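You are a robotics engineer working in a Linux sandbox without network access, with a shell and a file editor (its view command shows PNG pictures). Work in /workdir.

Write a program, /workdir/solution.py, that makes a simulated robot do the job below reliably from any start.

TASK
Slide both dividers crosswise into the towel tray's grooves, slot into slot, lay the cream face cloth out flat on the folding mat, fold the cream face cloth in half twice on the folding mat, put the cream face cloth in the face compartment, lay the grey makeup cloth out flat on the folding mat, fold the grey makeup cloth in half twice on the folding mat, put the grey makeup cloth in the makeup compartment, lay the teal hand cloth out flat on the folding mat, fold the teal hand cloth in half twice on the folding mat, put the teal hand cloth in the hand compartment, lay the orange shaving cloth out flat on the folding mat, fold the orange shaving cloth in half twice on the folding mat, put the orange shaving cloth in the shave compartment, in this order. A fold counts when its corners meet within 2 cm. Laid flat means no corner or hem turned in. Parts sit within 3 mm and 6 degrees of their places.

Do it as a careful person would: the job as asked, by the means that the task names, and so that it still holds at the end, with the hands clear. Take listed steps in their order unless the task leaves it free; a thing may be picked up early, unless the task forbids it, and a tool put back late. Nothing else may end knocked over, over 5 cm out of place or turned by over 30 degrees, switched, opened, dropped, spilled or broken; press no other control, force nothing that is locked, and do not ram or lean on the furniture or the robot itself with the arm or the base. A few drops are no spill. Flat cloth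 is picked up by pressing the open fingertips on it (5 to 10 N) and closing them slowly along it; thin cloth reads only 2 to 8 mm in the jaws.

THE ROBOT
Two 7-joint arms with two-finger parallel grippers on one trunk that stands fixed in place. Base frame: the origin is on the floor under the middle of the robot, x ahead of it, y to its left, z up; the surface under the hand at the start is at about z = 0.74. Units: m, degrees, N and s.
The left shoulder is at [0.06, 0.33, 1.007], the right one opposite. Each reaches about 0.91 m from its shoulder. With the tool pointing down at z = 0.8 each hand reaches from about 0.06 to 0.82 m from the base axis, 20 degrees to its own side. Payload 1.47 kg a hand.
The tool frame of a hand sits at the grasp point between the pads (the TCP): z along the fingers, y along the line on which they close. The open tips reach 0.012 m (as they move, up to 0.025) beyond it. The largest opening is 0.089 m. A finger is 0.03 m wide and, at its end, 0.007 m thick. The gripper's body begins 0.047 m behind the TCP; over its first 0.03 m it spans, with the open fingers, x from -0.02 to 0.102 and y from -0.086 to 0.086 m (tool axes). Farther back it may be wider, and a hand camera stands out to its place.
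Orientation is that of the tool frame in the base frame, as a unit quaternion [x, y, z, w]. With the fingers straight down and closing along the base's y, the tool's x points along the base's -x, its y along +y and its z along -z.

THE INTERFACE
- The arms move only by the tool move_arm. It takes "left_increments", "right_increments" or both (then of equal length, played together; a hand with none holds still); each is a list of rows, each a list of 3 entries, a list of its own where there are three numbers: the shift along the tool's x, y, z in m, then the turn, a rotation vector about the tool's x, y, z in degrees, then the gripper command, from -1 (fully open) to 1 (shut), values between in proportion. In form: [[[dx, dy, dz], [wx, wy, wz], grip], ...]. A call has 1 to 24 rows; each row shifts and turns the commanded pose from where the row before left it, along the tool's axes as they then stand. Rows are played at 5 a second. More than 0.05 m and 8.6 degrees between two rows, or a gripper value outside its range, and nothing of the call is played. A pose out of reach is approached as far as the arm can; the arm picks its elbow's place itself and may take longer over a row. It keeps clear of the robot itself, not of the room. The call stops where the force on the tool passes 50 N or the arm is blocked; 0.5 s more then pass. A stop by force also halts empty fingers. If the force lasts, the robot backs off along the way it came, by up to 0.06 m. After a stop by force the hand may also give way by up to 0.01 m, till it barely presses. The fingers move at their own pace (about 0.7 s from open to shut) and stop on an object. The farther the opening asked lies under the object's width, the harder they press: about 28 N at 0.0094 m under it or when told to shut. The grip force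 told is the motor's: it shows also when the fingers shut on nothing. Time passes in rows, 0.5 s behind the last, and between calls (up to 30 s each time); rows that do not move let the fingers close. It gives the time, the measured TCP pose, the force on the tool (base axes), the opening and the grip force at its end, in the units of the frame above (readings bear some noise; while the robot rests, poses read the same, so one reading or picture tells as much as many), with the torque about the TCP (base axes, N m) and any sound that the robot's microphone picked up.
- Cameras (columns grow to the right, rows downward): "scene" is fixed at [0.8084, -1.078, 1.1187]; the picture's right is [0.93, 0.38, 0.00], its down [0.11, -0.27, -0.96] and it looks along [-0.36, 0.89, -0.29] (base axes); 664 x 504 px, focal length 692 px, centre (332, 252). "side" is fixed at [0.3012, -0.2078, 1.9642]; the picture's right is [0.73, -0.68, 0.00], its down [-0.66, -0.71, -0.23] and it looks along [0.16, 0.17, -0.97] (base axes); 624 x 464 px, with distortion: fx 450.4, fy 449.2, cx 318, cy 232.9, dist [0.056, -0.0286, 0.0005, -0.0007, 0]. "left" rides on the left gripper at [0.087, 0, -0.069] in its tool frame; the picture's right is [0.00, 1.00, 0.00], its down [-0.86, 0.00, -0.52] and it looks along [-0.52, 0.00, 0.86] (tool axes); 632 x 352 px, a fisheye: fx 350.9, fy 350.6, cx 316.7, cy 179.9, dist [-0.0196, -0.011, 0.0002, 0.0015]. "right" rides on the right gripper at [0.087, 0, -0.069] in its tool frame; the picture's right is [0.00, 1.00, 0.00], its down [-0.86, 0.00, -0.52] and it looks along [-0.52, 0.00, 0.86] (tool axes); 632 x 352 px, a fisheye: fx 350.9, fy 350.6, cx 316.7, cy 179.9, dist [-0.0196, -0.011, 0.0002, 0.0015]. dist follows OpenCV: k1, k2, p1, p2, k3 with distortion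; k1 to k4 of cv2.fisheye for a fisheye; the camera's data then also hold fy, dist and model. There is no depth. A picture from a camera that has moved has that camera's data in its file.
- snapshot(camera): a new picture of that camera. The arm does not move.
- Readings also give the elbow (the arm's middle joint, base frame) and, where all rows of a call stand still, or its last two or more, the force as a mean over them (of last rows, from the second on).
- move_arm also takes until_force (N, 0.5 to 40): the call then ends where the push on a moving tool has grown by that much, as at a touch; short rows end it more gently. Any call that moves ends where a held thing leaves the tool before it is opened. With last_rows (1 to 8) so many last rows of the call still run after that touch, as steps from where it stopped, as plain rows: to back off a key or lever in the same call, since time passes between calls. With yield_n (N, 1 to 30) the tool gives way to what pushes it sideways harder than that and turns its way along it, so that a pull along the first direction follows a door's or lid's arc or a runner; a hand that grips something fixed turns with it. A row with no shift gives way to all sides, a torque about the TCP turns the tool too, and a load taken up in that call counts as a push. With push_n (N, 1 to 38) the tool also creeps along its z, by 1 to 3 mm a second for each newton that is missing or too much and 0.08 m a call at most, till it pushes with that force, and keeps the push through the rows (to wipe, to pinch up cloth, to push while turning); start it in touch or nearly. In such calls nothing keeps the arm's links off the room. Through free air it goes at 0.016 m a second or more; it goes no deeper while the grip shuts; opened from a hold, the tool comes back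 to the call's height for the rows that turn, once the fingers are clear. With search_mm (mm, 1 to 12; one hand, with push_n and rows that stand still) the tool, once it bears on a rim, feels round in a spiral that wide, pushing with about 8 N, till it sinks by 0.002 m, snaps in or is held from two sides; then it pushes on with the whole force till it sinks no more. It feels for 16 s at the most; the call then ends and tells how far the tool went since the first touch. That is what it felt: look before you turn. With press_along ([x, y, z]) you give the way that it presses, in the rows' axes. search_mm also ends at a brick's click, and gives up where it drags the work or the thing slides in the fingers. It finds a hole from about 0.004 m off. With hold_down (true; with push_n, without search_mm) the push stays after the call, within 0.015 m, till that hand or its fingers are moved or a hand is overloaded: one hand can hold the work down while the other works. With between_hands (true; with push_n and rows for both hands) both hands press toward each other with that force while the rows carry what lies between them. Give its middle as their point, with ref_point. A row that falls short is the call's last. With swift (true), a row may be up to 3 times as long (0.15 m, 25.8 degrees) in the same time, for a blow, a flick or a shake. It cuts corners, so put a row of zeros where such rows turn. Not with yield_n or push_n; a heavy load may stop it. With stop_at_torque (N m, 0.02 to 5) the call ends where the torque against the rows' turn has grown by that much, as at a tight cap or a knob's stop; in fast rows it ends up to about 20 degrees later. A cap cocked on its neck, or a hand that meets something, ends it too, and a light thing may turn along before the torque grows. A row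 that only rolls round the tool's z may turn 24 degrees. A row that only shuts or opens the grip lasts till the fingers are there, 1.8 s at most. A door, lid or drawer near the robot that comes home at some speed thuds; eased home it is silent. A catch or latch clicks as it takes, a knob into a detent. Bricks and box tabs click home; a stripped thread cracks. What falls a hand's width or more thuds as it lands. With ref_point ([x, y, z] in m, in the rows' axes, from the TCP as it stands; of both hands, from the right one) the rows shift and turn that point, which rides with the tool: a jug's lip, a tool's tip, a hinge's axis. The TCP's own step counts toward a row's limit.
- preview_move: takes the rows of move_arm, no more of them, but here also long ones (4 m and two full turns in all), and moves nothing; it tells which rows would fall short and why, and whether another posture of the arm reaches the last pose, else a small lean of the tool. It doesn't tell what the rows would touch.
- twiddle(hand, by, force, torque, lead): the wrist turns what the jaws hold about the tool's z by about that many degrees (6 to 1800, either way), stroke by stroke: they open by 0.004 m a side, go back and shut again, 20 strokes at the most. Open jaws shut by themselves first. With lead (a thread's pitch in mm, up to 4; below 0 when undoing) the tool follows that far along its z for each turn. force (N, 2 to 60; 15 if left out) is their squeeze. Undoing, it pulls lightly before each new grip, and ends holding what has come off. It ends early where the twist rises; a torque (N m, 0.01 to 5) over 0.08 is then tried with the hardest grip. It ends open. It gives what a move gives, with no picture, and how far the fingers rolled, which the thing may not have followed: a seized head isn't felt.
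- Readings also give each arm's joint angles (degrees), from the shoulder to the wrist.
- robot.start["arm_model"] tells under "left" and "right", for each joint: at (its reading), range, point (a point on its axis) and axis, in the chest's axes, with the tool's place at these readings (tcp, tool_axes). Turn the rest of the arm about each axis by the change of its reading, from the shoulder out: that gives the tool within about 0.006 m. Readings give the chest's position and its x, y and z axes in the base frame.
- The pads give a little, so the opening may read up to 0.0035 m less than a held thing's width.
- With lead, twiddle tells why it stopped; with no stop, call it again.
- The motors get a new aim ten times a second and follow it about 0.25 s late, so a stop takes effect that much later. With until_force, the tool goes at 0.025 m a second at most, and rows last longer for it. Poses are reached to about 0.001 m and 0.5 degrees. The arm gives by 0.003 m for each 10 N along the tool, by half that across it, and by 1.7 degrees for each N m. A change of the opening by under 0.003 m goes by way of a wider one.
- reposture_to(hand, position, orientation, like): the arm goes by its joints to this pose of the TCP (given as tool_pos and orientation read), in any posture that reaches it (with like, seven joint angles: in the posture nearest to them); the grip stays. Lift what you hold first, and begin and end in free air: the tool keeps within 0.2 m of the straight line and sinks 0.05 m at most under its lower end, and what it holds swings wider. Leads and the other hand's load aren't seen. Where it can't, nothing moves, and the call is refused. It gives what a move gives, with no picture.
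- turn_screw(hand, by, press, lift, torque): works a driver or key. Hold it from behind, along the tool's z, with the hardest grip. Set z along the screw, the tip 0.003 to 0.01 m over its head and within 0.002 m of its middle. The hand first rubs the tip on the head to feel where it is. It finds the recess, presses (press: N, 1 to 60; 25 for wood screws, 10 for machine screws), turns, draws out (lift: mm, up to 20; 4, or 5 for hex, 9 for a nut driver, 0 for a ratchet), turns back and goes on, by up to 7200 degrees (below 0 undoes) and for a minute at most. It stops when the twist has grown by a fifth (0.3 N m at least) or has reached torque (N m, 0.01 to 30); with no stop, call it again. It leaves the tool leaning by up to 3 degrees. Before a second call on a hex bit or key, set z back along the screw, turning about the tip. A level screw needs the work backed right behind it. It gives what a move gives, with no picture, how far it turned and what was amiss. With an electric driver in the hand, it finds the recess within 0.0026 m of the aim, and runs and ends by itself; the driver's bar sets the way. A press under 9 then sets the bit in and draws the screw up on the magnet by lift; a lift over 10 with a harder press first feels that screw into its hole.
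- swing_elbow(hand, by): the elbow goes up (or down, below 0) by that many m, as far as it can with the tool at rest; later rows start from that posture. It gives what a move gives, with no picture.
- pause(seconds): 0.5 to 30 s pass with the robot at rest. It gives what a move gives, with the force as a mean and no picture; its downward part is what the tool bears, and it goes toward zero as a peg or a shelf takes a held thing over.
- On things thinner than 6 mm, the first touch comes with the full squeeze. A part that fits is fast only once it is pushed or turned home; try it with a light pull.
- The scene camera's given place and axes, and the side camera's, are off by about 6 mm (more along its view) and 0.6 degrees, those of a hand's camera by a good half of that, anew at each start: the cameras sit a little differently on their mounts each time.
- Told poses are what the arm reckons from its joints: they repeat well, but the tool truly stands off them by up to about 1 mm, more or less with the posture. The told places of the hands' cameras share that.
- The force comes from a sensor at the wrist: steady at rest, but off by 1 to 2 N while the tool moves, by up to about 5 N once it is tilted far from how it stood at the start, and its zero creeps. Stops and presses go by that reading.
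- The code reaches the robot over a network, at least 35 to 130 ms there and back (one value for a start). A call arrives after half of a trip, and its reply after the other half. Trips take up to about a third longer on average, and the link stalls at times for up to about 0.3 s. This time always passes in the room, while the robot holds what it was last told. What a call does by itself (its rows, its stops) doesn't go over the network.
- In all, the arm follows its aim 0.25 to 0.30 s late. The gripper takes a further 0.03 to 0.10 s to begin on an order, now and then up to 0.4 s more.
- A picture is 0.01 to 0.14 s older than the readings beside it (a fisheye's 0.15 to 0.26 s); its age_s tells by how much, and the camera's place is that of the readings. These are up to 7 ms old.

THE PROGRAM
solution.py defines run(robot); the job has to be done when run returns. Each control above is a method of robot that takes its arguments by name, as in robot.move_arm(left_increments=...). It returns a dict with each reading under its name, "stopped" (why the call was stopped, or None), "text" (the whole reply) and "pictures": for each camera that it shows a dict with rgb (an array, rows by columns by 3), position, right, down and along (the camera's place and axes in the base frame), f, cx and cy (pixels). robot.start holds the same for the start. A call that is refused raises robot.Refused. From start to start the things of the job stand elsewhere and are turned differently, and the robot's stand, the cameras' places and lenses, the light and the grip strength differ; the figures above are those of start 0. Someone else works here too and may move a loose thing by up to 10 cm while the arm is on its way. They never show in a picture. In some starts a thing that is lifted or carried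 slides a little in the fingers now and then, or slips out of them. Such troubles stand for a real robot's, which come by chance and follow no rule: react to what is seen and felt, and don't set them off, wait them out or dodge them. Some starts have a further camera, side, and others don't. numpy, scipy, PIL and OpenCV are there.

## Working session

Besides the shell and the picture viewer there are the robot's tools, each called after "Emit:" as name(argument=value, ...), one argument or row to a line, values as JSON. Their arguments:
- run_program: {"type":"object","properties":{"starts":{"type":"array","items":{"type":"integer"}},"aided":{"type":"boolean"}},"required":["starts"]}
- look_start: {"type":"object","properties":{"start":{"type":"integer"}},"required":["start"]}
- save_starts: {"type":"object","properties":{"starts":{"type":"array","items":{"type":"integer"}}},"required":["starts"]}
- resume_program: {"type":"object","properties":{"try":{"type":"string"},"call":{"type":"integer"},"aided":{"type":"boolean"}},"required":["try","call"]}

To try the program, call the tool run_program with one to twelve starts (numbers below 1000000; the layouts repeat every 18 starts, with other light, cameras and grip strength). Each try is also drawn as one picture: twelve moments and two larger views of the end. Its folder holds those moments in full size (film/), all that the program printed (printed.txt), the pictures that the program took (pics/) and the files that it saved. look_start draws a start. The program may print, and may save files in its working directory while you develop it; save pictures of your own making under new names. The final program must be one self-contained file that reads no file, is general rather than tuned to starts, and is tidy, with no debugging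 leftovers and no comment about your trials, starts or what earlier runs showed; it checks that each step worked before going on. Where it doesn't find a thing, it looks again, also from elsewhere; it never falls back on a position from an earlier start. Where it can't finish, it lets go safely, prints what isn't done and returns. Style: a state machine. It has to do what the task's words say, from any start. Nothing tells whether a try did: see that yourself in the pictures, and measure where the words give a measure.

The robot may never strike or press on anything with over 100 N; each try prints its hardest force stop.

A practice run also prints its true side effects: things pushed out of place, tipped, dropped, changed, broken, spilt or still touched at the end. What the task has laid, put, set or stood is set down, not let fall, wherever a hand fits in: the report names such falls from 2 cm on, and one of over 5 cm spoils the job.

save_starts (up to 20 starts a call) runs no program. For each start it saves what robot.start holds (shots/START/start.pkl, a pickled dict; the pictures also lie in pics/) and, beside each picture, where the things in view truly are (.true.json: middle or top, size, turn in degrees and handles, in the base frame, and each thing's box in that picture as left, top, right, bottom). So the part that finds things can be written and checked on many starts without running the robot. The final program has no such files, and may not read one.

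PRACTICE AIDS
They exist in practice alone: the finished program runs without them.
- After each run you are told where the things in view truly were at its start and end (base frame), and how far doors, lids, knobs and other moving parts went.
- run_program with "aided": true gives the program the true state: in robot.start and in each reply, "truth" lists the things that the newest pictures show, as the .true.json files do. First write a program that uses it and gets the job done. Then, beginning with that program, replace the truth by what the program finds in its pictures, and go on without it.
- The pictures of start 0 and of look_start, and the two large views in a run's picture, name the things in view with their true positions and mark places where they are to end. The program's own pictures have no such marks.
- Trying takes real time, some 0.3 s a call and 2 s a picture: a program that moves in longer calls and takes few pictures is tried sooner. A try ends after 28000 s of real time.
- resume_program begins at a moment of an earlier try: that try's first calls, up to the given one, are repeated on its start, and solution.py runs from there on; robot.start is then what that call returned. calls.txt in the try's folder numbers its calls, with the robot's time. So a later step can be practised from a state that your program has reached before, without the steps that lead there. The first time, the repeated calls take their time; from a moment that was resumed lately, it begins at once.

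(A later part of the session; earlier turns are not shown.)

```bash
cd /workdir && ls && cat b.sh && wc -l src/*
```

```text
b.sh
cache.pkl
counter
cv.py
e1.py
ed.py
f1v.py
inhand.py
insp.py
last.py
lay.py
lib.py
lint.py
load.txt
mk.py
mont.py
pics
pics.py
runs
seq.sh
shots
solution.py
src
src_034
src_036
st.py
start0
t1.py
t10.py
t11.py
t12.py
t13.py
t14.py
t15.py
t16.py
t17.py
t18.py
t19.py
t2.py
t20.py
t21.py
t3.py
t4.py
t5.py
t6.py
t7.py
t8.py
t9.py
tr.sh
tt.py
tx.sh
v
#!/bin/sh
cd /workdir; if [ -n "$1" ]; then cat src/[a-z]_*.py src/dev.py src/q.py src/$1.py > solution.py; else cat src/[a-z]_*.py > solution.py; fi; python lint.py
    85 src/a_head.py
   241 src/b_motion.py
    64 src/base0.py
   202 src/c_vision.py
   187 src/d_eyes.py
    32 src/dev.py
    66 src/e_outline.py
   790 src/g_job.py
    43 src/kin.py
    12 src/p1.py
    34 src/p2.py
    65 src/p3.py
    38 src/p4.py
    24 src/p5.py
    42 src/p6.py
    19 src/p7.py
    22 src/p8.py
    44 src/q.py
     3 src/x1.py
    17 src/x2.py
     6 src/x3.py
     5 src/x4.py
  2041 total
```

```bash
cd /workdir && cat src/a_head.py src/b_motion.py
```

```text
"""Fits the two dividers into the towel tray, then lays out, folds and stows the four cloths."""
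import re
from collections import Counter
from contextlib import suppress
from enum import Enum, auto

import cv2
import numpy as np
from scipy import ndimage, optimize
from scipy.spatial.transform import Rotation

HANDS = ("left", "right")
SIDE = {"left": 1, "right": -1}
FULL_OPEN, ARM_LENGTH, FOLDED_LENGTH, HAND_LENGTH = 0.089, 0.711, 0.215, 0.272
TABLE_Z, MAT_Z, FLOOR_Z, RIM_Z, DIVIDER_Z = 0.740, 0.743, 0.745, 0.780, 0.789
CLEAR_Z = 0.85
CAMERA_FROM_TIPS = (0.087, 0.0, -0.081)
SLABS = {"mat": ((0.1495, 0.1845), MAT_Z), "tray": ((0.1865, 0.1765), RIM_Z)}
SURFACES = {"mat": ("mat",), "tray": ("tray", "wall")}
DIVIDERS = {"short": 0.334, "long": 0.354}
DIVIDER_HEIGHT, GRIP_DEPTH = 0.045, 0.021
GRIP_OFFSET = {"short": 0.0, "long": 0.025}
DIP_OFFSETS = ((-0.003, 0.0), (-0.0035, -0.0015), (-0.0035, 0.0015), (-0.001, 0.0), (-0.0055, 0.0))
CLOTH_SIDE, CORNER_GAP = 0.255, 0.019
COMPARTMENTS = {"cream": "face", "grey": "makeup", "teal": "hand", "orange": "shave"}

# Colours relative to the table: log brightness, red over green, yellow over blue.
TONES = {
    "table": (-0.10, 0.00, 0.00), "mat": (-0.80, -0.11, -0.28), "tray": (-0.45, 0.22, 0.45),
    "cream": (-0.10, 0.03, 0.115), "grey": (-0.50, -0.025, -0.135), "teal": (-0.55, -0.67, -0.41),
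    "orange": (-0.75, 0.55, 0.80), "wall": (-1.30, 0.37, 0.79), "divider": (-1.30, 0.19, 0.06),
}


class Trouble(Exception):
    """A step that cannot be completed."""


class Interrupted(Exception):
    """A move that ended early, as when a held thing slips out."""


def unit(v):
    v = np.asarray(v, float)
    return v / (np.linalg.norm(v) + 1e-12)


def heading(v):
    return float(np.degrees(np.arctan2(v[1], v[0])))


def direction(degrees):
    return np.array([np.cos(np.radians(degrees)), np.sin(np.radians(degrees))])


def left_of(v):
    return np.array([-v[1], v[0]])


def wrap(degrees, period=360.0):
    return (degrees + period / 2) % period - period / 2


def distance(a, b):
    return float(np.linalg.norm(np.asarray(a) - np.asarray(b)))


def extent(points):
    """The largest distance between two of the points."""
    return max(distance(a, b) for a in points for b in points)


def meeting(a, way_a, b, way_b):
    """Where two lines, each given by a point and a direction, cross."""
    return a + way_a * ((b - a) @ left_of(way_b)) / (way_a @ left_of(way_b) + 1e-9)


def lifted(xy, z):
    return np.concatenate([xy, np.full(np.shape(xy)[:-1] + (1,), z)], -1)


def other(hand):
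    return "right" if hand == "left" else "left"


# ---------------------------------------------------------------- motion

def pose(xy, z, az, width, lean=(0.0, 0.0)):
    """A hand's state: fingertip place, azimuth of its camera side, lean of the fingers (degrees toward x, y), opening."""
    return np.array([xy[0], xy[1], z, az, lean[0], lean[1], width], float)


def changed(p, xy=None, z=None, az=None, width=None, lean=None):
    return pose(p[:2] if xy is None else xy, p[2] if z is None else z, p[3] if az is None else az,
                p[6] if width is None else width, p[4:6] if lean is None else lean)


def shifted(p, xy=(0.0, 0.0), z=0.0, **others):
    return changed(p, xy=p[:2] + xy, z=p[2] + z, **others)


def backed(p, by):
    """The pose drawn back along its fingers."""
    return p - np.r_[rotation_of(p).apply([0, 0, by]), 0, 0, 0, 0]


def rotation_of(p):
    return Rotation.from_rotvec([p[5], -p[4], 0], degrees=True) * Rotation.from_euler("xz", [180, p[3]], degrees=True)


def tip_reach(width):
    """How far the fingertips stand beyond the TCP; they swing on links of 55 mm."""
    return np.sqrt(0.055 ** 2 - (width / 2 - 0.009) ** 2) - 0.030


def tcp_of(p):
    return p[:3] - rotation_of(p).apply([0, 0, tip_reach(p[6])])


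def camera_pose(xy, z, az, lean=0.0):
    """The pose of the open hand that brings its camera to a place."""
    p = pose(xy, z, az, FULL_OPEN, lean * direction(az))
    return p - np.r_[rotation_of(p).apply(CAMERA_FROM_TIPS), 0, 0, 0, 0]


def grip_command(width):
    return float(np.clip(1 - 2 * width / FULL_OPEN, -1, 1))


class Arm:
    """Kinematics of one arm."""

    def __init__(self, start, hand):
        model = start["arm_model"][hand]
        axes, origin = np.array(start["chest axes"]).T, np.array(start["chest position"])
        self.at, self.range = np.array(model["at"]), np.array(model["range"])
        self.points = np.array(model["point"]) @ axes.T + origin
        self.axes = np.array([unit(axes @ a) for a in model["axis"]])
        self.tcp = axes @ model["tcp"] + origin
        self.tool = Rotation.from_matrix(axes @ np.array(model["tool_axes"]).T).as_matrix()
        self.shoulder = self.points[0, :2]

    def forward(self, joints):
        turn, shift, points, axes = np.eye(3), np.zeros(3), [], []
        steps = Rotation.from_rotvec(self.axes * np.radians(joints - self.at)[:, None]).as_matrix()
        for point, axis, step in zip(self.points, self.axes, steps):
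            points.append(turn @ point + shift)
            axes.append(turn @ axis)
            shift, turn = shift + turn @ (point - step @ point), turn @ step
        return turn @ self.tcp + shift, turn @ self.tool, np.array(points), np.array(axes)

    def posture(self, p):
        """Joint angles that reach a pose with the elbow up and the wrist near the middle of its range."""
        goal = rotation_of(p).as_matrix()
        rest = np.array([self.outward(p[:2]) * self.axes[0, 2], 10, 0, 100, 0, 70, 0])
        joints = rest.copy()
        for i in range(60):
            tcp, tool, points, axes = self.forward(joints)
            error = np.r_[tcp_of(p) - tcp, 0.3 * Rotation.from_matrix(goal @ tool.T).as_rotvec()]
            jac = np.vstack([np.cross(axes, tcp - points).T, 0.3 * axes.T])
            inverse = jac.T @ np.linalg.inv(jac @ jac.T + 1e-4 * np.eye(6))
            step = np.degrees(inverse @ error)
            if i < 45:
                step += (np.eye(7) - inverse @ jac) @ ((rest - joints) * [0.1, 0.02, 0.2, 0.02, 0.05, 0.05, 0.02])
            step *= min(1.0, 15 / (np.abs(step).max() + 1e-9))
            joints = np.clip(joints + step, self.range[:, 0] + 5, self.range[:, 1] - 5)
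        return joints

    def outward(self, xy):
        return heading(np.asarray(xy) - self.shoulder)

    def azimuth(self, xy, az, period=360.0):
        """The azimuth equal to az (up to the period) that is nearest to the middle of the wrist's range."""
        return self.outward(xy) + wrap(az - self.outward(xy), period)

    def lean(self, xy, z=MAT_Z, wanted=(0.0, 0.0)):
        """The lean of the fingers, nearest to the wanted one, with which the arm reaches a place."""
        reach = np.asarray(xy) - self.shoulder
        leans = wanted + np.outer(np.arange(0, 70, 0.5), unit(reach))
        fingers = Rotation.from_rotvec(leans @ [[0, -1, 0], [1, 0, 0]], degrees=True).apply([0, 0, -1])
        stretch = np.linalg.norm(lifted(xy, z) - HAND_LENGTH * fingers - self.points[0], axis=1)
        lean = leans[np.maximum(stretch, ARM_LENGTH - 0.06 * np.clip(z - MAT_Z, 0, 0.15)).argmin()]
        nearest = np.sqrt(max(FOLDED_LENGTH ** 2 - (z + HAND_LENGTH - self.points[0, 2]) ** 2, 0))
        too_near = np.degrees((nearest - np.linalg.norm(reach)) / HAND_LENGTH) + lean @ unit(reach)
        return lean - unit(reach) * max(too_near, 0)

    def reaching(self, p):
        return changed(p, lean=self.lean(p[:2], p[2], p[4:6]))

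    def overhead(self, xy, z, az=None, lean=28.0):
        """A pose from which the camera looks down on a place."""
        az = self.outward(xy) if az is None else az
        place = xy - 0.04 * direction(az)
        limit = 0.69 + 0.25 * np.sin(np.radians(lean)) * (direction(az) @ unit(place - self.shoulder))
        place = self.shoulder + unit(place - self.shoulder) * np.clip(distance(place, self.shoulder), 0.22, limit)
        return pose(place, z, az, FULL_OPEN, lean * direction(az))


class Hands:
    """Moves both hands along straight legs between poses and keeps track of what was commanded."""

    def __init__(self, robot):
        self.robot, self.reading = robot, robot.start
        self.arms = {hand: Arm(robot.start, hand) for hand in HANDS}
        self.at = {}
        for hand in HANDS:
            self.resync(hand, 0.0 if self.width(hand) < 0.015 else self.width(hand))

    def width(self, hand):
        return self.reading[hand + "_grip_width"]

    def force(self, hand):
        return np.array(self.reading[hand + "_force"])

    def torque(self, hand):
        return np.array(self.reading[hand + "_ft_torque"])

    def holds(self, hand):
        return self.at[hand][6] == 0 and self.width(hand) > 0.0008

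    def position(self, hand):
        return self.reading[hand + "_tool_pos"] + self.rotation(hand).apply([0, 0, tip_reach(self.width(hand))])

    def rotation(self, hand):
        return Rotation.from_quat(self.reading[hand + "_orientation"])

    def measured(self, hand):
        place, turn = self.position(hand), self.rotation(hand)
        fingers = turn.apply([0, 0, 1])
        lean = unit(fingers[:2]) * np.degrees(np.arctan2(np.linalg.norm(fingers[:2]), -fingers[2]))
        upright = Rotation.from_rotvec([lean[1], -lean[0], 0], degrees=True).inv() * turn
        az = self.arms[hand].azimuth(place[:2], heading(upright.apply([1, 0, 0])))
        return pose(place, place[2], az, self.width(hand), lean)

    def resync(self, hand, width):
        self.at[hand] = changed(self.measured(hand), width=width)

    def reposture(self, hand, goal):
        with suppress(self.robot.Refused):
            self.reading = self.robot.reposture_to(
                hand=hand, position=tcp_of(goal).tolist(), orientation=rotation_of(goal).as_quat().tolist(),
                like=self.arms[hand].posture(goal).tolist())
            self.at[hand] = changed(goal, width=self.at[hand][6])

    def travel(self, **goals):
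        """Brings hands to their goals by way of the free air above the things on the table."""
        goals = {hand: self.arms[hand].reaching(p) for hand, p in goals.items()}
        legs = [{hand: changed(p, z=max(p[2], CLEAR_Z)) for hand, p in goals.items()}]
        if min(self.at[hand][2] for hand in goals) < CLEAR_Z - 0.01:
            legs.insert(0, {hand: changed(self.at[hand], z=max(self.at[hand][2], CLEAR_Z)) for hand in goals})
        if any(self.holds(hand) for hand in goals):
            self.carry(*legs, goals, goals)
        else:
            self.move(*legs, dict(goals, step=0.04), goals, swift=True)
        for hand, goal in goals.items():
            if not self.arrived(hand, goal) or (self.wound_up(hand) and not self.holds(hand)):
                self.move({hand: changed(self.at[hand], z=max(self.at[hand][2], CLEAR_Z + 0.06))})
                self.reposture(hand, self.arms[hand].reaching(changed(goal, z=max(goal[2], CLEAR_Z + 0.06))))
                self.move({hand: goal})
            self.resync(hand, goal[6])

    def wound_up(self, hand):
        """Whether the first joint, which the third can undo, has drifted far from the way that the arm points."""
        arm = self.arms[hand]
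        return abs(self.reading[hand + "_joint angles"][0] * arm.axes[0, 2] - arm.outward(self.at[hand][:2])) > 60

    def arrived(self, hand, goal):
        return (distance(self.reading[hand + "_tool_pos"], tcp_of(goal)) < 0.006
                and (self.rotation(hand) * rotation_of(goal).inv()).magnitude() < np.radians(4))

    def move(self, *legs, **options):
        """Each leg maps hands to poses; "step" is its pace in m a row and "rows" its least length.

        Returns whether the whole way was played."""
        used = [hand for hand in HANDS if any(hand in leg for leg in legs)]
        pace, turn_pace = (0.07, 20.0) if options.get("swift") else (0.046, 8.2)
        track = {hand: [self.at[hand]] for hand in used}
        for leg in legs:
            spans = {hand: self.arms[hand].reaching(leg[hand]) - track[hand][-1] if hand in leg else np.zeros(7)
                     for hand in used}
            count = int(np.ceil(max([leg.get("rows", 1)] + [max(
                np.linalg.norm(s[:3]) / leg.get("step", pace),
                (np.linalg.norm(s[3:6]) + 0.3 * min(abs(s[3]), np.linalg.norm(s[4:6]))) / turn_pace)
                for s in spans.values()])))
            for hand in used:
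                first = track[hand][-1]
                track[hand] += [first + spans[hand] * (k + 1) / count for k in range(count)]
        rows = [dict(zip(used, poses)) for poses in zip(*track.values())][1:]
        self.play({hand: track[hand][:25] for hand in used}, options)
        stop, short, done = self.reading["stopped"], self.fell_short(), 24
        if stop:
            if "left the tool" not in stop or any(self.at[hand][6] == 0 for hand in used):
                return False
            done = int(re.search(r"\d+", stop)[0]) - 1
        elif short:
            done = int(re.search(r"\d+", short)[0])
            if any(distance(self.reading[hand + "_tool_pos"], tcp_of(p)) > 0.012 for hand, p in rows[done - 1].items()):
                return False
        return not rows[done:] or self.move(*rows[done:], **options)

    def fell_short(self):
        return next((text for key, text in self.reading.items() if "out of reach" in key), None)

    def carry(self, *legs, **options):
        if not self.move(*legs, **options):
            raise Interrupted

    def play(self, track, options):
        rows = {}
        for hand, poses in track.items():
            turns = [rotation_of(p) for p in poses]
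            rows[hand + "_increments"] = [
                [ra.inv().apply(tcp_of(b) - tcp_of(a)).round(6).tolist(),
                 (ra.inv() * rb).as_rotvec(degrees=True).round(4).tolist(), grip_command(b[6])]
                for a, b, ra, rb in zip(poses, poses[1:], turns, turns[1:])]
        self.reading = self.robot.move_arm(**rows, **options)
        for hand, poses in track.items():
            self.at[hand] = poses[-1]
            if self.reading["stopped"] or self.fell_short():
                self.resync(hand, poses[-1][6])
            elif "push_n" in options:
                fingers = rotation_of(poses[-1]).apply([0, 0, 1])
                crept = (self.position(hand) - poses[-1][:3] - 0.0003 * self.force(hand)) @ fingers
                self.at[hand] = poses[-1] + np.r_[crept * fingers, 0, 0, 0, 0]
```

```bash
cd /workdir && sed -n 1,420p src/g_job.py
```

```text
# ---------------------------------------------------------------- the job

T = dict(do_w=0.05, do_in=0.036, ou_w=0.045, sp_w=0.032, sp_in=0.028, f1_in=0.035, f1_left=0.009, f1_slack=0.0, f1_on=0.0135, f1_deep=0.022, f1_step=0.003, f_z=0.004,
         f1_w=0.026, rel_up=0.004, sm_back=0.05, sm_h=0.0045,
         f2_from_open=0.06, f2_on=0.0115, f2_deep=0.0345, f2_fwd=-0.0055,
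         st_lean=22, st_off=0.060, st_deep=0.057, st_step=0.0095, st_turn=-3, st_z=0.026)


SURVEY_POSES = {"left": pose((0.5, 0.27), 1.17, 0, FULL_OPEN, (28, 0)), "right": pose((0.5, -0.33), 1.17, 0, FULL_OPEN, (28, 0))}
LOOK_SHIFTS = ((0.0, 0.0), (-0.08, 0.15), (-0.08, -0.15), (0.08, 0.0))


class State(Enum):
    SURVEY = auto()
    TAKE_DIVIDER = auto()
    INSERT_DIVIDER = auto()
    REGRIP_DIVIDER = auto()
    SEAT_DIVIDER = auto()
    FIND_CLOTH = auto()
    DRAW_OUT = auto()
    FISH_OUT = auto()
    CLEAR_MAT = auto()
    OPEN_UP = auto()
    INSPECT = auto()
    SPREAD = auto()
    SLIDE = auto()
    FOLD_ONCE = auto()
    CHECK_HALF = auto()
    FOLD_AGAIN = auto()
    CHECK_QUARTER = auto()
    STOW = auto()
    CHECK_STOWED = auto()
    UNFOLD = auto()
    RECOVER = auto()
    NEXT_ITEM = auto()
    REVIEW = auto()
    DONE = auto()


class Job:
    """The state machine: each state has a method of its name, which returns the next state."""

    def __init__(self, robot):
        self.robot = robot
        self.hands = Hands(robot)
        self.arms = self.hands.arms
        self.eyes = Eyes(robot, self.hands)
        self.todo = list(DIVIDERS) + list(COMPARTMENTS)
        self.visits = Counter()
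        self.quarters, self.stands, self.places, self.gaps = {}, {}, {}, {}
        self.watched = self.watch_pose = self.mat_views = None
        self.cloth = self.pair = self.corners = self.frame = self.tops = self.handle = None
        self.spreads = self.slides = self.misses = 0

    @property
    def item(self):
        return self.todo[0]

    @property
    def mat(self):
        return self.eyes.slabs["mat"]

    @property
    def tray(self):
        return self.eyes.slabs["tray"]

    def run(self):
        state = State.SURVEY
        try:
            while state is not State.DONE:
                state = self.step(state)
        except (Trouble, self.robot.Refused) as reason:
            print("Not done:", ", ".join(self.todo), "-", reason)
        self.withdraw()

    def step(self, state):
        key = state, len(self.todo)
        self.visits[key] += 1
        if self.visits[key] > {State.INSPECT: 60, State.SPREAD: 35}.get(state, 18):
            raise Trouble(f"no success at the step {state.name.lower()}")
        try:
            return getattr(self, state.name.lower())()
        except Interrupted:
            return State.RECOVER

    def tries(self, state):
        return self.visits[state, len(self.todo)]

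    def next_item(self):
        self.todo.pop(0)
        if not self.todo:
            return State.REVIEW
        return State.TAKE_DIVIDER if self.item in DIVIDERS else State.CLEAR_MAT

    def withdraw(self):
        """Sets down what is still held and takes the hands clear."""
        hands = self.hands
        holding = [hand for hand in HANDS if self.hands.holds(hand)]
        with suppress(Interrupted):
            if holding and self.item in DIVIDERS:
                self.stand_on_mat()
            elif holding:
                hands.move({hand: changed(hands.at[hand], z=MAT_Z + 0.03) for hand in holding}, until_force=8)
        hands.move({hand: changed(hands.at[hand], width=max(hands.at[hand][6], 0.025)) for hand in HANDS})
        hands.travel(**{hand: changed(hands.at[hand], z=max(hands.at[hand][2], 1.0)) for hand in HANDS})

    # ------------------------------------------------------------ looking

    def aside(self, hand):
        """Where a hand waits while the other one works on the mat."""
        return pose(self.mat.at(0.02, 0.42 * SIDE[hand]), 1.03, 60 * SIDE[hand], FULL_OPEN)

    def step_aside(self, hand):
        if not self.hands.arrived(hand, self.aside(hand)):
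            self.hands.travel(**{hand: self.aside(hand)})

    def look_at_table(self, shift=(0.0, 0.0)):
        return self.eyes.look(*HANDS, **{hand: shifted(SURVEY_POSES[hand], shift) for hand in HANDS})

    def look_at_mat(self, ahead=0.0, height=0.335):
        return self.eyes.look(*HANDS, **{hand: pose(self.mat.at(ahead, 0.125 * side), MAT_Z + height, 90 * side,
                                                    FULL_OPEN, (0, 8 * side)) for hand, side in SIDE.items()})

    def above_tray(self, az):
        return self.arms["right"].overhead(self.tray.centre + 0.02 * direction(az), 1.04, az, 25)

    def look_at_tray(self, az, **others):
        """Measures the tray from above with the right hand's camera, following it if it was moved."""
        width = 0 if self.hands.holds("right") else FULL_OPEN
        for _ in range(4):
            before = self.tray.centre
            view, = self.eyes.look("right", right=changed(self.above_tray(az), width=width), **others)
            if self.eyes.update("tray", [view]) and distance(before, self.tray.centre) < 0.02:
                return view
        raise Trouble("the tray isn't in sight")

    def beside_tray(self):
        """A pose from which the left hand's camera watches the tray."""
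        return pose(self.tray.centre + (0, 0.30), 1.0, 90, FULL_OPEN, (0, -22))

    def watch_tray(self):
        """Follows small shifts of the tray with the left hand's camera; tells whether it is still near its place."""
        misfit, seen = fit_slab(self.tray, "tray", [self.eyes.snap("left")])
        before, self.watched = self.watched or seen, seen
        if misfit > 0.012 or distance(seen.centre, self.tray.centre) > 0.018 or abs(seen.yaw - self.tray.yaw) > 3:
            return False
        self.eyes.slabs["tray"] = self.tray.placed(*self.tray.centre + seen.centre - before.centre,
                                                   self.tray.yaw + seen.yaw - before.yaw)
        return True

    def survey(self):
        for hand in sorted(HANDS, key=lambda h: SIDE[h] * self.hands.at[h][1]):
            self.hands.reposture(hand, SURVEY_POSES[hand])
        views = self.look_at_table(LOOK_SHIFTS[(self.tries(State.SURVEY) - 1) % len(LOOK_SHIFTS)])
        if not all(self.eyes.update(name, views, afresh=True) for name in SLABS):
            return State.SURVEY
        views += self.look_at_mat()
        views += self.eyes.look(*HANDS, left=self.arms["left"].overhead(self.mat.centre, 1.0, -80),
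                                right=self.above_tray(-90))
        views += self.eyes.look("right", left=self.beside_tray(), right=self.above_tray(0))
        for az in (90, 150 + self.arms["right"].outward(self.tray.centre)):
            views += self.eyes.look("right", right=self.above_tray(az))
        self.eyes.update("tray", views[-4:], afresh=True)
        self.eyes.calibrate(views)
        if any(fit_slab(slab, name, views)[0] > 0.003 for name, slab in self.eyes.slabs.items()):
            return State.SURVEY
        self.eyes.mark_table()
        self.quarters = read_labels(views[-3], self.tray)
        self.stands = dict.fromkeys(DIVIDERS, self.eyes.spot_dividers(views[:2]))
        self.note_cloths(views[:2])
        return State.TAKE_DIVIDER

    def note_cloths(self, views):
        grid = table_grid(0.76)
        rgb = composite(views, grid)
        for colour in COMPARTMENTS:
            blob = grid.blob(shows(rgb, colour) & (self.eyes.table.outside(grid.xy) < -0.01), 0.04)
            self.places[colour] = grid.xy[blob].mean(0) if blob.any() else None

    # ------------------------------------------------------------ dividers

    def groove_azimuth(self):
        """The hand's azimuth along the grooves of the divider whose turn it is."""
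        return wrap(self.tray.yaw + 90 * (self.item == "short") + 35, 180) - 35

    def aim_at_tray(self):
        """Measures the tray with the hand turned as it will be for the divider, and begins to watch it."""
        self.look_at_tray(self.groove_azimuth(), left=self.beside_tray())
        if distance(self.hands.at["left"][:2], self.beside_tray()[:2]) > 0.02:
            self.hands.travel(left=self.beside_tray())
        self.watched, self.watch_pose = None, self.hands.at["left"]
        self.watch_tray()

    def take_divider(self):
        """Finds the divider near the place where it was last, or else searches the table, and lifts it by its middle."""
        def measures(edge, name):
            return abs(2 * edge.half[0] - DIVIDERS[name]) < 0.006 and self.tray.outside(edge.midline(1)).min() > 0

        arm, (centre, yaw) = self.arms["right"], self.stands[self.item]
        shift = np.array(LOOK_SHIFTS[self.misses % len(LOOK_SHIFTS)])
        centre = centre + shift * (1, 0.4)
        self.aim_at_tray()
        for _ in range(3):
            if self.mat.local(centre)[1] > -0.3:
                self.step_aside("left")
            view, = self.eyes.look("right", right=arm.overhead(centre, 0.93, arm.azimuth(centre, yaw + 90, 180), 31))
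            edges = [edge for edge in top_edges(view, centre) if self.stands_loose(edge)
                     and not any(measures(edge, name) for name in DIVIDERS if name != self.item)]
            if not edges:
                break
            edge = min(edges, key=lambda e: abs(2 * e.half[0] - DIVIDERS[self.item]))
            if measures(edge, self.item) and abs(edge.local(view.place[:2])[1]) < 0.05:
                self.stands[self.item], self.misses = (edge.centre, edge.yaw), 0
                return State.INSERT_DIVIDER if self.lift_divider(edge.centre, edge.yaw) else State.TAKE_DIVIDER
            if edge.half[0] > 0.14 and distance(edge.centre, centre) < 0.02:
                return State.REGRIP_DIVIDER if self.lift_divider(edge.centre, edge.yaw) else State.TAKE_DIVIDER
            centre, yaw = edge.centre, edge.yaw
        self.misses += 1
        if self.misses % len(LOOK_SHIFTS) == 0:
            self.stands[self.item] = self.eyes.spot_dividers(self.look_at_table())
        return State.TAKE_DIVIDER

    def stands_loose(self, edge):
        """Whether a streak is neither one of the tray's walls nor a divider that already sits."""
        points = edge.midline(0.5)
        seated = self.item == "long" and np.abs(self.tray.local(points)[:, 0]).max() < 0.015
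        return not seated and np.abs(self.tray.outside(points)).max() > 0.015

    def lift_divider(self, centre, yaw):
        arm, hands = self.arms["right"], self.hands
        az = wrap(yaw + 35, 180) - 35
        place = centre - GRIP_OFFSET[self.item] * direction(az)
        grip = pose(place, DIVIDER_Z - GRIP_DEPTH, az, 0.019, arm.lean(place))
        hands.travel(right=backed(grip, 0.062))
        if not hands.move(dict(right=grip, step=0.005), until_force=5) and hands.at["right"][2] > RIM_Z + 0.002:
            return False
        grip = hands.at["right"]
        hands.move(dict(right=changed(grip, width=0), rows=2))
        if not 0.002 < hands.width("right") < 0.009:
            hands.move(dict(right=grip))
            return False
        hands.carry(dict(right=backed(hands.at["right"], 0.03), step=0.015),
                    dict(right=changed(hands.at["right"], z=0.845), step=0.025))
        return True

    def insert_divider(self):
        """Wiggles one end into its groove, keeps it pushed against the wall, and wiggles the other end in."""
        hands, half = self.hands, DIVIDERS[self.item] / 2
        ahead, aside = DIP_OFFSETS[self.tries(State.REGRIP_DIVIDER) % len(DIP_OFFSETS)]

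        def holding(farther, z, pitch, sway=0.0, **pace):
            """The leg that brings the divider's leading lower corner to this height, so much farther than it dips."""
            az = self.groove_azimuth()
            corner = self.tray.centre + (half + ahead + farther) * direction(az) + (aside + sway) * direction(az + 90)
            p = pose(corner, z, az, 0, -pitch * direction(az))
            p[:3] -= rotation_of(p).apply([half + GRIP_OFFSET[self.item], 0, DIVIDER_HEIGHT - GRIP_DEPTH])
            return dict(right=p, **pace)

        def wiggle(first, last, swings):
            return [holding(*stage, 0.0025 * np.sin(k * np.pi / 4), step=0.005)
                    for k, stage in enumerate(np.linspace(first, last, 8 * swings + 1))]

        hover, dipped = holding(0, RIM_Z + 0.02, 5), RIM_Z - 0.014
        hands.carry(hover, dict(hover, left=self.watch_pose))
        if not self.watch_tray():
            self.aim_at_tray()
            return State.INSERT_DIVIDER
        hands.resync("right", 0)
        free = hands.torque("right")
        entered = hands.move(hover, *wiggle((0, RIM_Z, 5), (0, dipped, 5), 2), until_force=7)
        torque = hands.torque("right") - free
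        self.note("dip", entered, torque)
        if not entered or torque[:2] @ direction(self.groove_azimuth() + 90) < -0.2:
            return State.REGRIP_DIVIDER
        hands.move(holding(0.005, dipped, 4, step=0.002), *wiggle((0.0065, dipped, 2.5), (0.009, dipped, 0), 2), until_force=12)
        self.note("level", hands.force("right"), hands.torque("right") - free)
        hands.move(holding(0.0085, FLOOR_Z - 0.002, 0, step=0.005), until_force=8)
        height = hands.position("right")[2] + GRIP_DEPTH - DIVIDER_Z
        self.note("down", height, hands.force("right"))
        if height > 0.014 and hands.holds("right"):
            return State.REGRIP_DIVIDER
        hands.move(dict(right=changed(hands.at["right"], width=0.02)))
        return State.SEAT_DIVIDER

    def regrip_divider(self):
        """Stands the divider on the mat, which sets it level again, so that it can be taken anew."""
        if not self.hands.holds("right"):
            raise Interrupted
        self.stand_on_mat()
        return State.TAKE_DIVIDER

    def stand_on_mat(self):
        hands, place = self.hands, self.mat.at(0.03, 0.03)
        hands.carry(dict(right=changed(hands.at["right"], z=0.845), step=0.015))
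        self.step_aside("left")
        az = self.mat.yaw - 90
        over = pose(place - GRIP_OFFSET[self.item] * direction(az), 0.845, az, 0)
        hands.carry(dict(right=over), dict(right=changed(over, z=0.81), step=0.025))
        hands.move(dict(right=changed(over, z=MAT_Z + 0.005), step=0.005), until_force=8)
        loose = shifted(hands.at["right"], z=0.003, width=0.009)
        hands.move(dict(right=loose, rows=4), dict(right=changed(loose, width=0.019), rows=2),
                   dict(right=shifted(loose, z=0.06, width=0.019), step=0.02))
        self.stands[self.item] = place, az

    def note(self, *what):
        pass

    def seat_divider(self):
        """Presses the divider home near both ends, which also measures its height, and looks at it."""
        hands, az = self.hands, self.groove_azimuth()
        middle, heights = hands.at["right"][:2] + GRIP_OFFSET[self.item] * direction(az), []
        for side in (1, -1):
            over = pose(middle + 0.11 * side * direction(az), DIVIDER_Z + 0.035, az, 0)
            hands.move(dict(right=changed(hands.at["right"], z=over[2]), step=0.02), dict(right=over, rows=3))
            hands.move(dict(right=changed(over, z=DIVIDER_Z - 0.008), step=0.005), until_force=6)
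            heights.append(hands.position("right")[2] - DIVIDER_Z)
        self.note("seat", np.round(heights, 4))
        view = self.look_at_tray(0)
        if max(heights) > 0.004 and self.lift_divider(middle, az):
            return State.REGRIP_DIVIDER
        if np.abs(heights).max() < 0.004 and self.divider_sits(self.item, view):
            return State.NEXT_ITEM
        return State.TAKE_DIVIDER

    def divider_sits(self, name, view):
        """Whether the divider's top edge, less yellow than the tray, runs along the tray's middle line."""
        strip = Grid(self.tray.centre, (0.15, 0.02), DIVIDER_Z, yaw=self.tray.yaw + 90 * (name == "short"))
        halves = np.array([np.nanmedian(half, 0) for half in np.array_split(tones(view.sample(strip.points))[..., 2], 2)])
        dips = ndimage.uniform_filter1d(np.percentile(halves, 70, axis=1)[:, None] - halves, 5)
        self.note("sits", dips.max(1), dips.argmax(1) - 20)
        return dips.max(1).min() > 0.09 and np.abs(dips.argmax(1) - 20).max() <= 4

    # ------------------------------------------------------------ gripping cloth

    def pinch(self, **poses):
        """Presses the open fingertips on the cloth and closes them along it; after a miss they begin farther apart."""
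        hands = self.hands
        start = {hand: backed(changed(p, width=p[6] + 0.008 * min(self.misses, 2)), 0.010) for hand, p in poses.items()}
        shut = {hand: changed(p, width=0) for hand, p in start.items()}
        hands.travel(**start)
        hands.move(dict(start, rows=3), dict({h: changed(p, az=p[3] + 1.5) for h, p in shut.items()}, rows=5),
                   dict(shut, rows=3), push_n=7)
        self.note("pinch", *[hands.width(hand) for hand in poses])
        self.misses = 0 if all(map(hands.holds, poses)) else self.misses + 1
        if self.misses:
            raise Interrupted

    def scoop(self, edges, inward, depth, thickness, least):
        """Takes all layers at an edge: one fingertip presses on them while the other closes in from the mat.

        edges maps each hand to its place on the edge and its azimuth. Jaws that hold less than the least width
        have missed a layer and let go again. Returns whether the cloth is held."""
        def closing(share, **pace):
            leg = {}
            for hand, (edge, az) in edges.items():
                width = (depth + np.clip(-0.006 - self.mat.outside(edge), -0.003, 0.006)) * share
                gap = max(width, 1.7 * thickness)
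                leg[hand] = pose(edge + inward * (depth - gap / 2), MAT_Z + thickness / 2 + 0.004, az, width,
                                 inward * np.degrees(np.arcsin(thickness / (gap + 0.007))))
            return dict(leg, **pace)

        hands = self.hands
        hands.travel(**{hand: self.aside(hand) for hand in HANDS} | closing(1))
        hands.move(closing(1, rows=4), *map(closing, np.linspace(0.88, 0, 8)), closing(0, rows=3), push_n=7)
        self.note("scoop", *[hands.width(hand) for hand in edges])
        held = all(hands.width(hand) > least and np.linalg.norm(hands.force(hand)[:2]) < 20 for hand in edges)
        if not held:
            self.let_go(edges, -inward, depth + 0.01, 0.0)
        return held

    def let_go(self, holding, outward, width=0.02, sweep=0.035):
        """Opens, and strokes outward with the inner finger, which turns the held hem out."""
        at = {hand: shifted(self.hands.at[hand], (width - 0.02) / 2 * outward, width=width) for hand in holding}
        self.hands.move(dict({h: shifted(p, z=T["rel_up"]) for h, p in at.items()}, rows=3),
                        dict({h: shifted(p, sweep * outward, 2 * T["rel_up"]) for h, p in at.items()}, step=0.01),
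                        dict({h: shifted(p, 1.15 * sweep * outward, 0.06) for h, p in at.items()}, step=0.03))

    def lay_down(self, span, length):
        """Lifts the cloth by both hands till it hangs free, and draws it down across the mat, away from the robot."""
        hands, mat = self.hands, self.mat
        first = dict(hands.at)
        line = first["left"][:2] - first["right"][:2]
        turn = wrap(mat.yaw + 90 - heading(line))
        begin = mat.local((first["left"][:2] + first["right"][:2]) / 2)

        def both(middle, height, share=1.0, **pace):
            reach = direction(heading(line) + turn * share) * np.interp(share, (0, 1), (np.linalg.norm(line), span)) / 2
            places = {hand: mat.at(middle) + side * reach for hand, side in SIDE.items()}
            return dict({hand: pose(xy, MAT_Z + height, first[hand][3] + turn * share, 0, first[hand][4:6] * (1 - share))
                         for hand, xy in places.items()}, **pace)

        hands.carry(*[both(begin + ((-0.05, 0) - begin) * s, 0.22 * s, s * s) for s in (0.2, 0.4, 0.6, 0.8, 1.0)],
                    both((-0.19, 0), 0.27), both((-0.19, 0), 0.27))
        end = length - 0.135
        hands.carry(both((end - 0.035, 0), 0.06, step=0.035), both((end, 0), 0.012, step=0.025))
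        self.let_go(HANDS, mat.axes[0])

    def recover(self):
        """Sets down on the mat whatever is still held after a broken-off move."""
        holding = [hand for hand in HANDS if self.hands.holds(hand)]
        if self.item in DIVIDERS:
            if holding:
                return State.REGRIP_DIVIDER
            self.stands[self.item] = self.hands.at["right"][:2], self.hands.at["right"][3]
            return State.TAKE_DIVIDER
        hands = self.hands
        raised = [hand for hand in holding if hands.at[hand][2] > MAT_Z + 0.04]
        if len(raised) == 2:
            self.lay_down(distance(hands.at["left"][:2], hands.at["right"][:2]), 0.23)
            return State.INSPECT
        if raised:
            self.step_aside(other(raised[0]))
            self.trail(raised[0], hands.at[raised[0]][3])
            return State.OPEN_UP
        shut = [hand for hand in HANDS if hands.at[hand][6] == 0] or HANDS
        self.places[self.item] = np.mean([hands.at[hand][:2] for hand in shut], 0)
        self.let_go(shut, np.zeros(2), width=0.05)
        return State.INSPECT if self.mat.outside(self.places[self.item]) < 0.02 else State.FIND_CLOTH

    # ------------------------------------------------------------ laying out
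```

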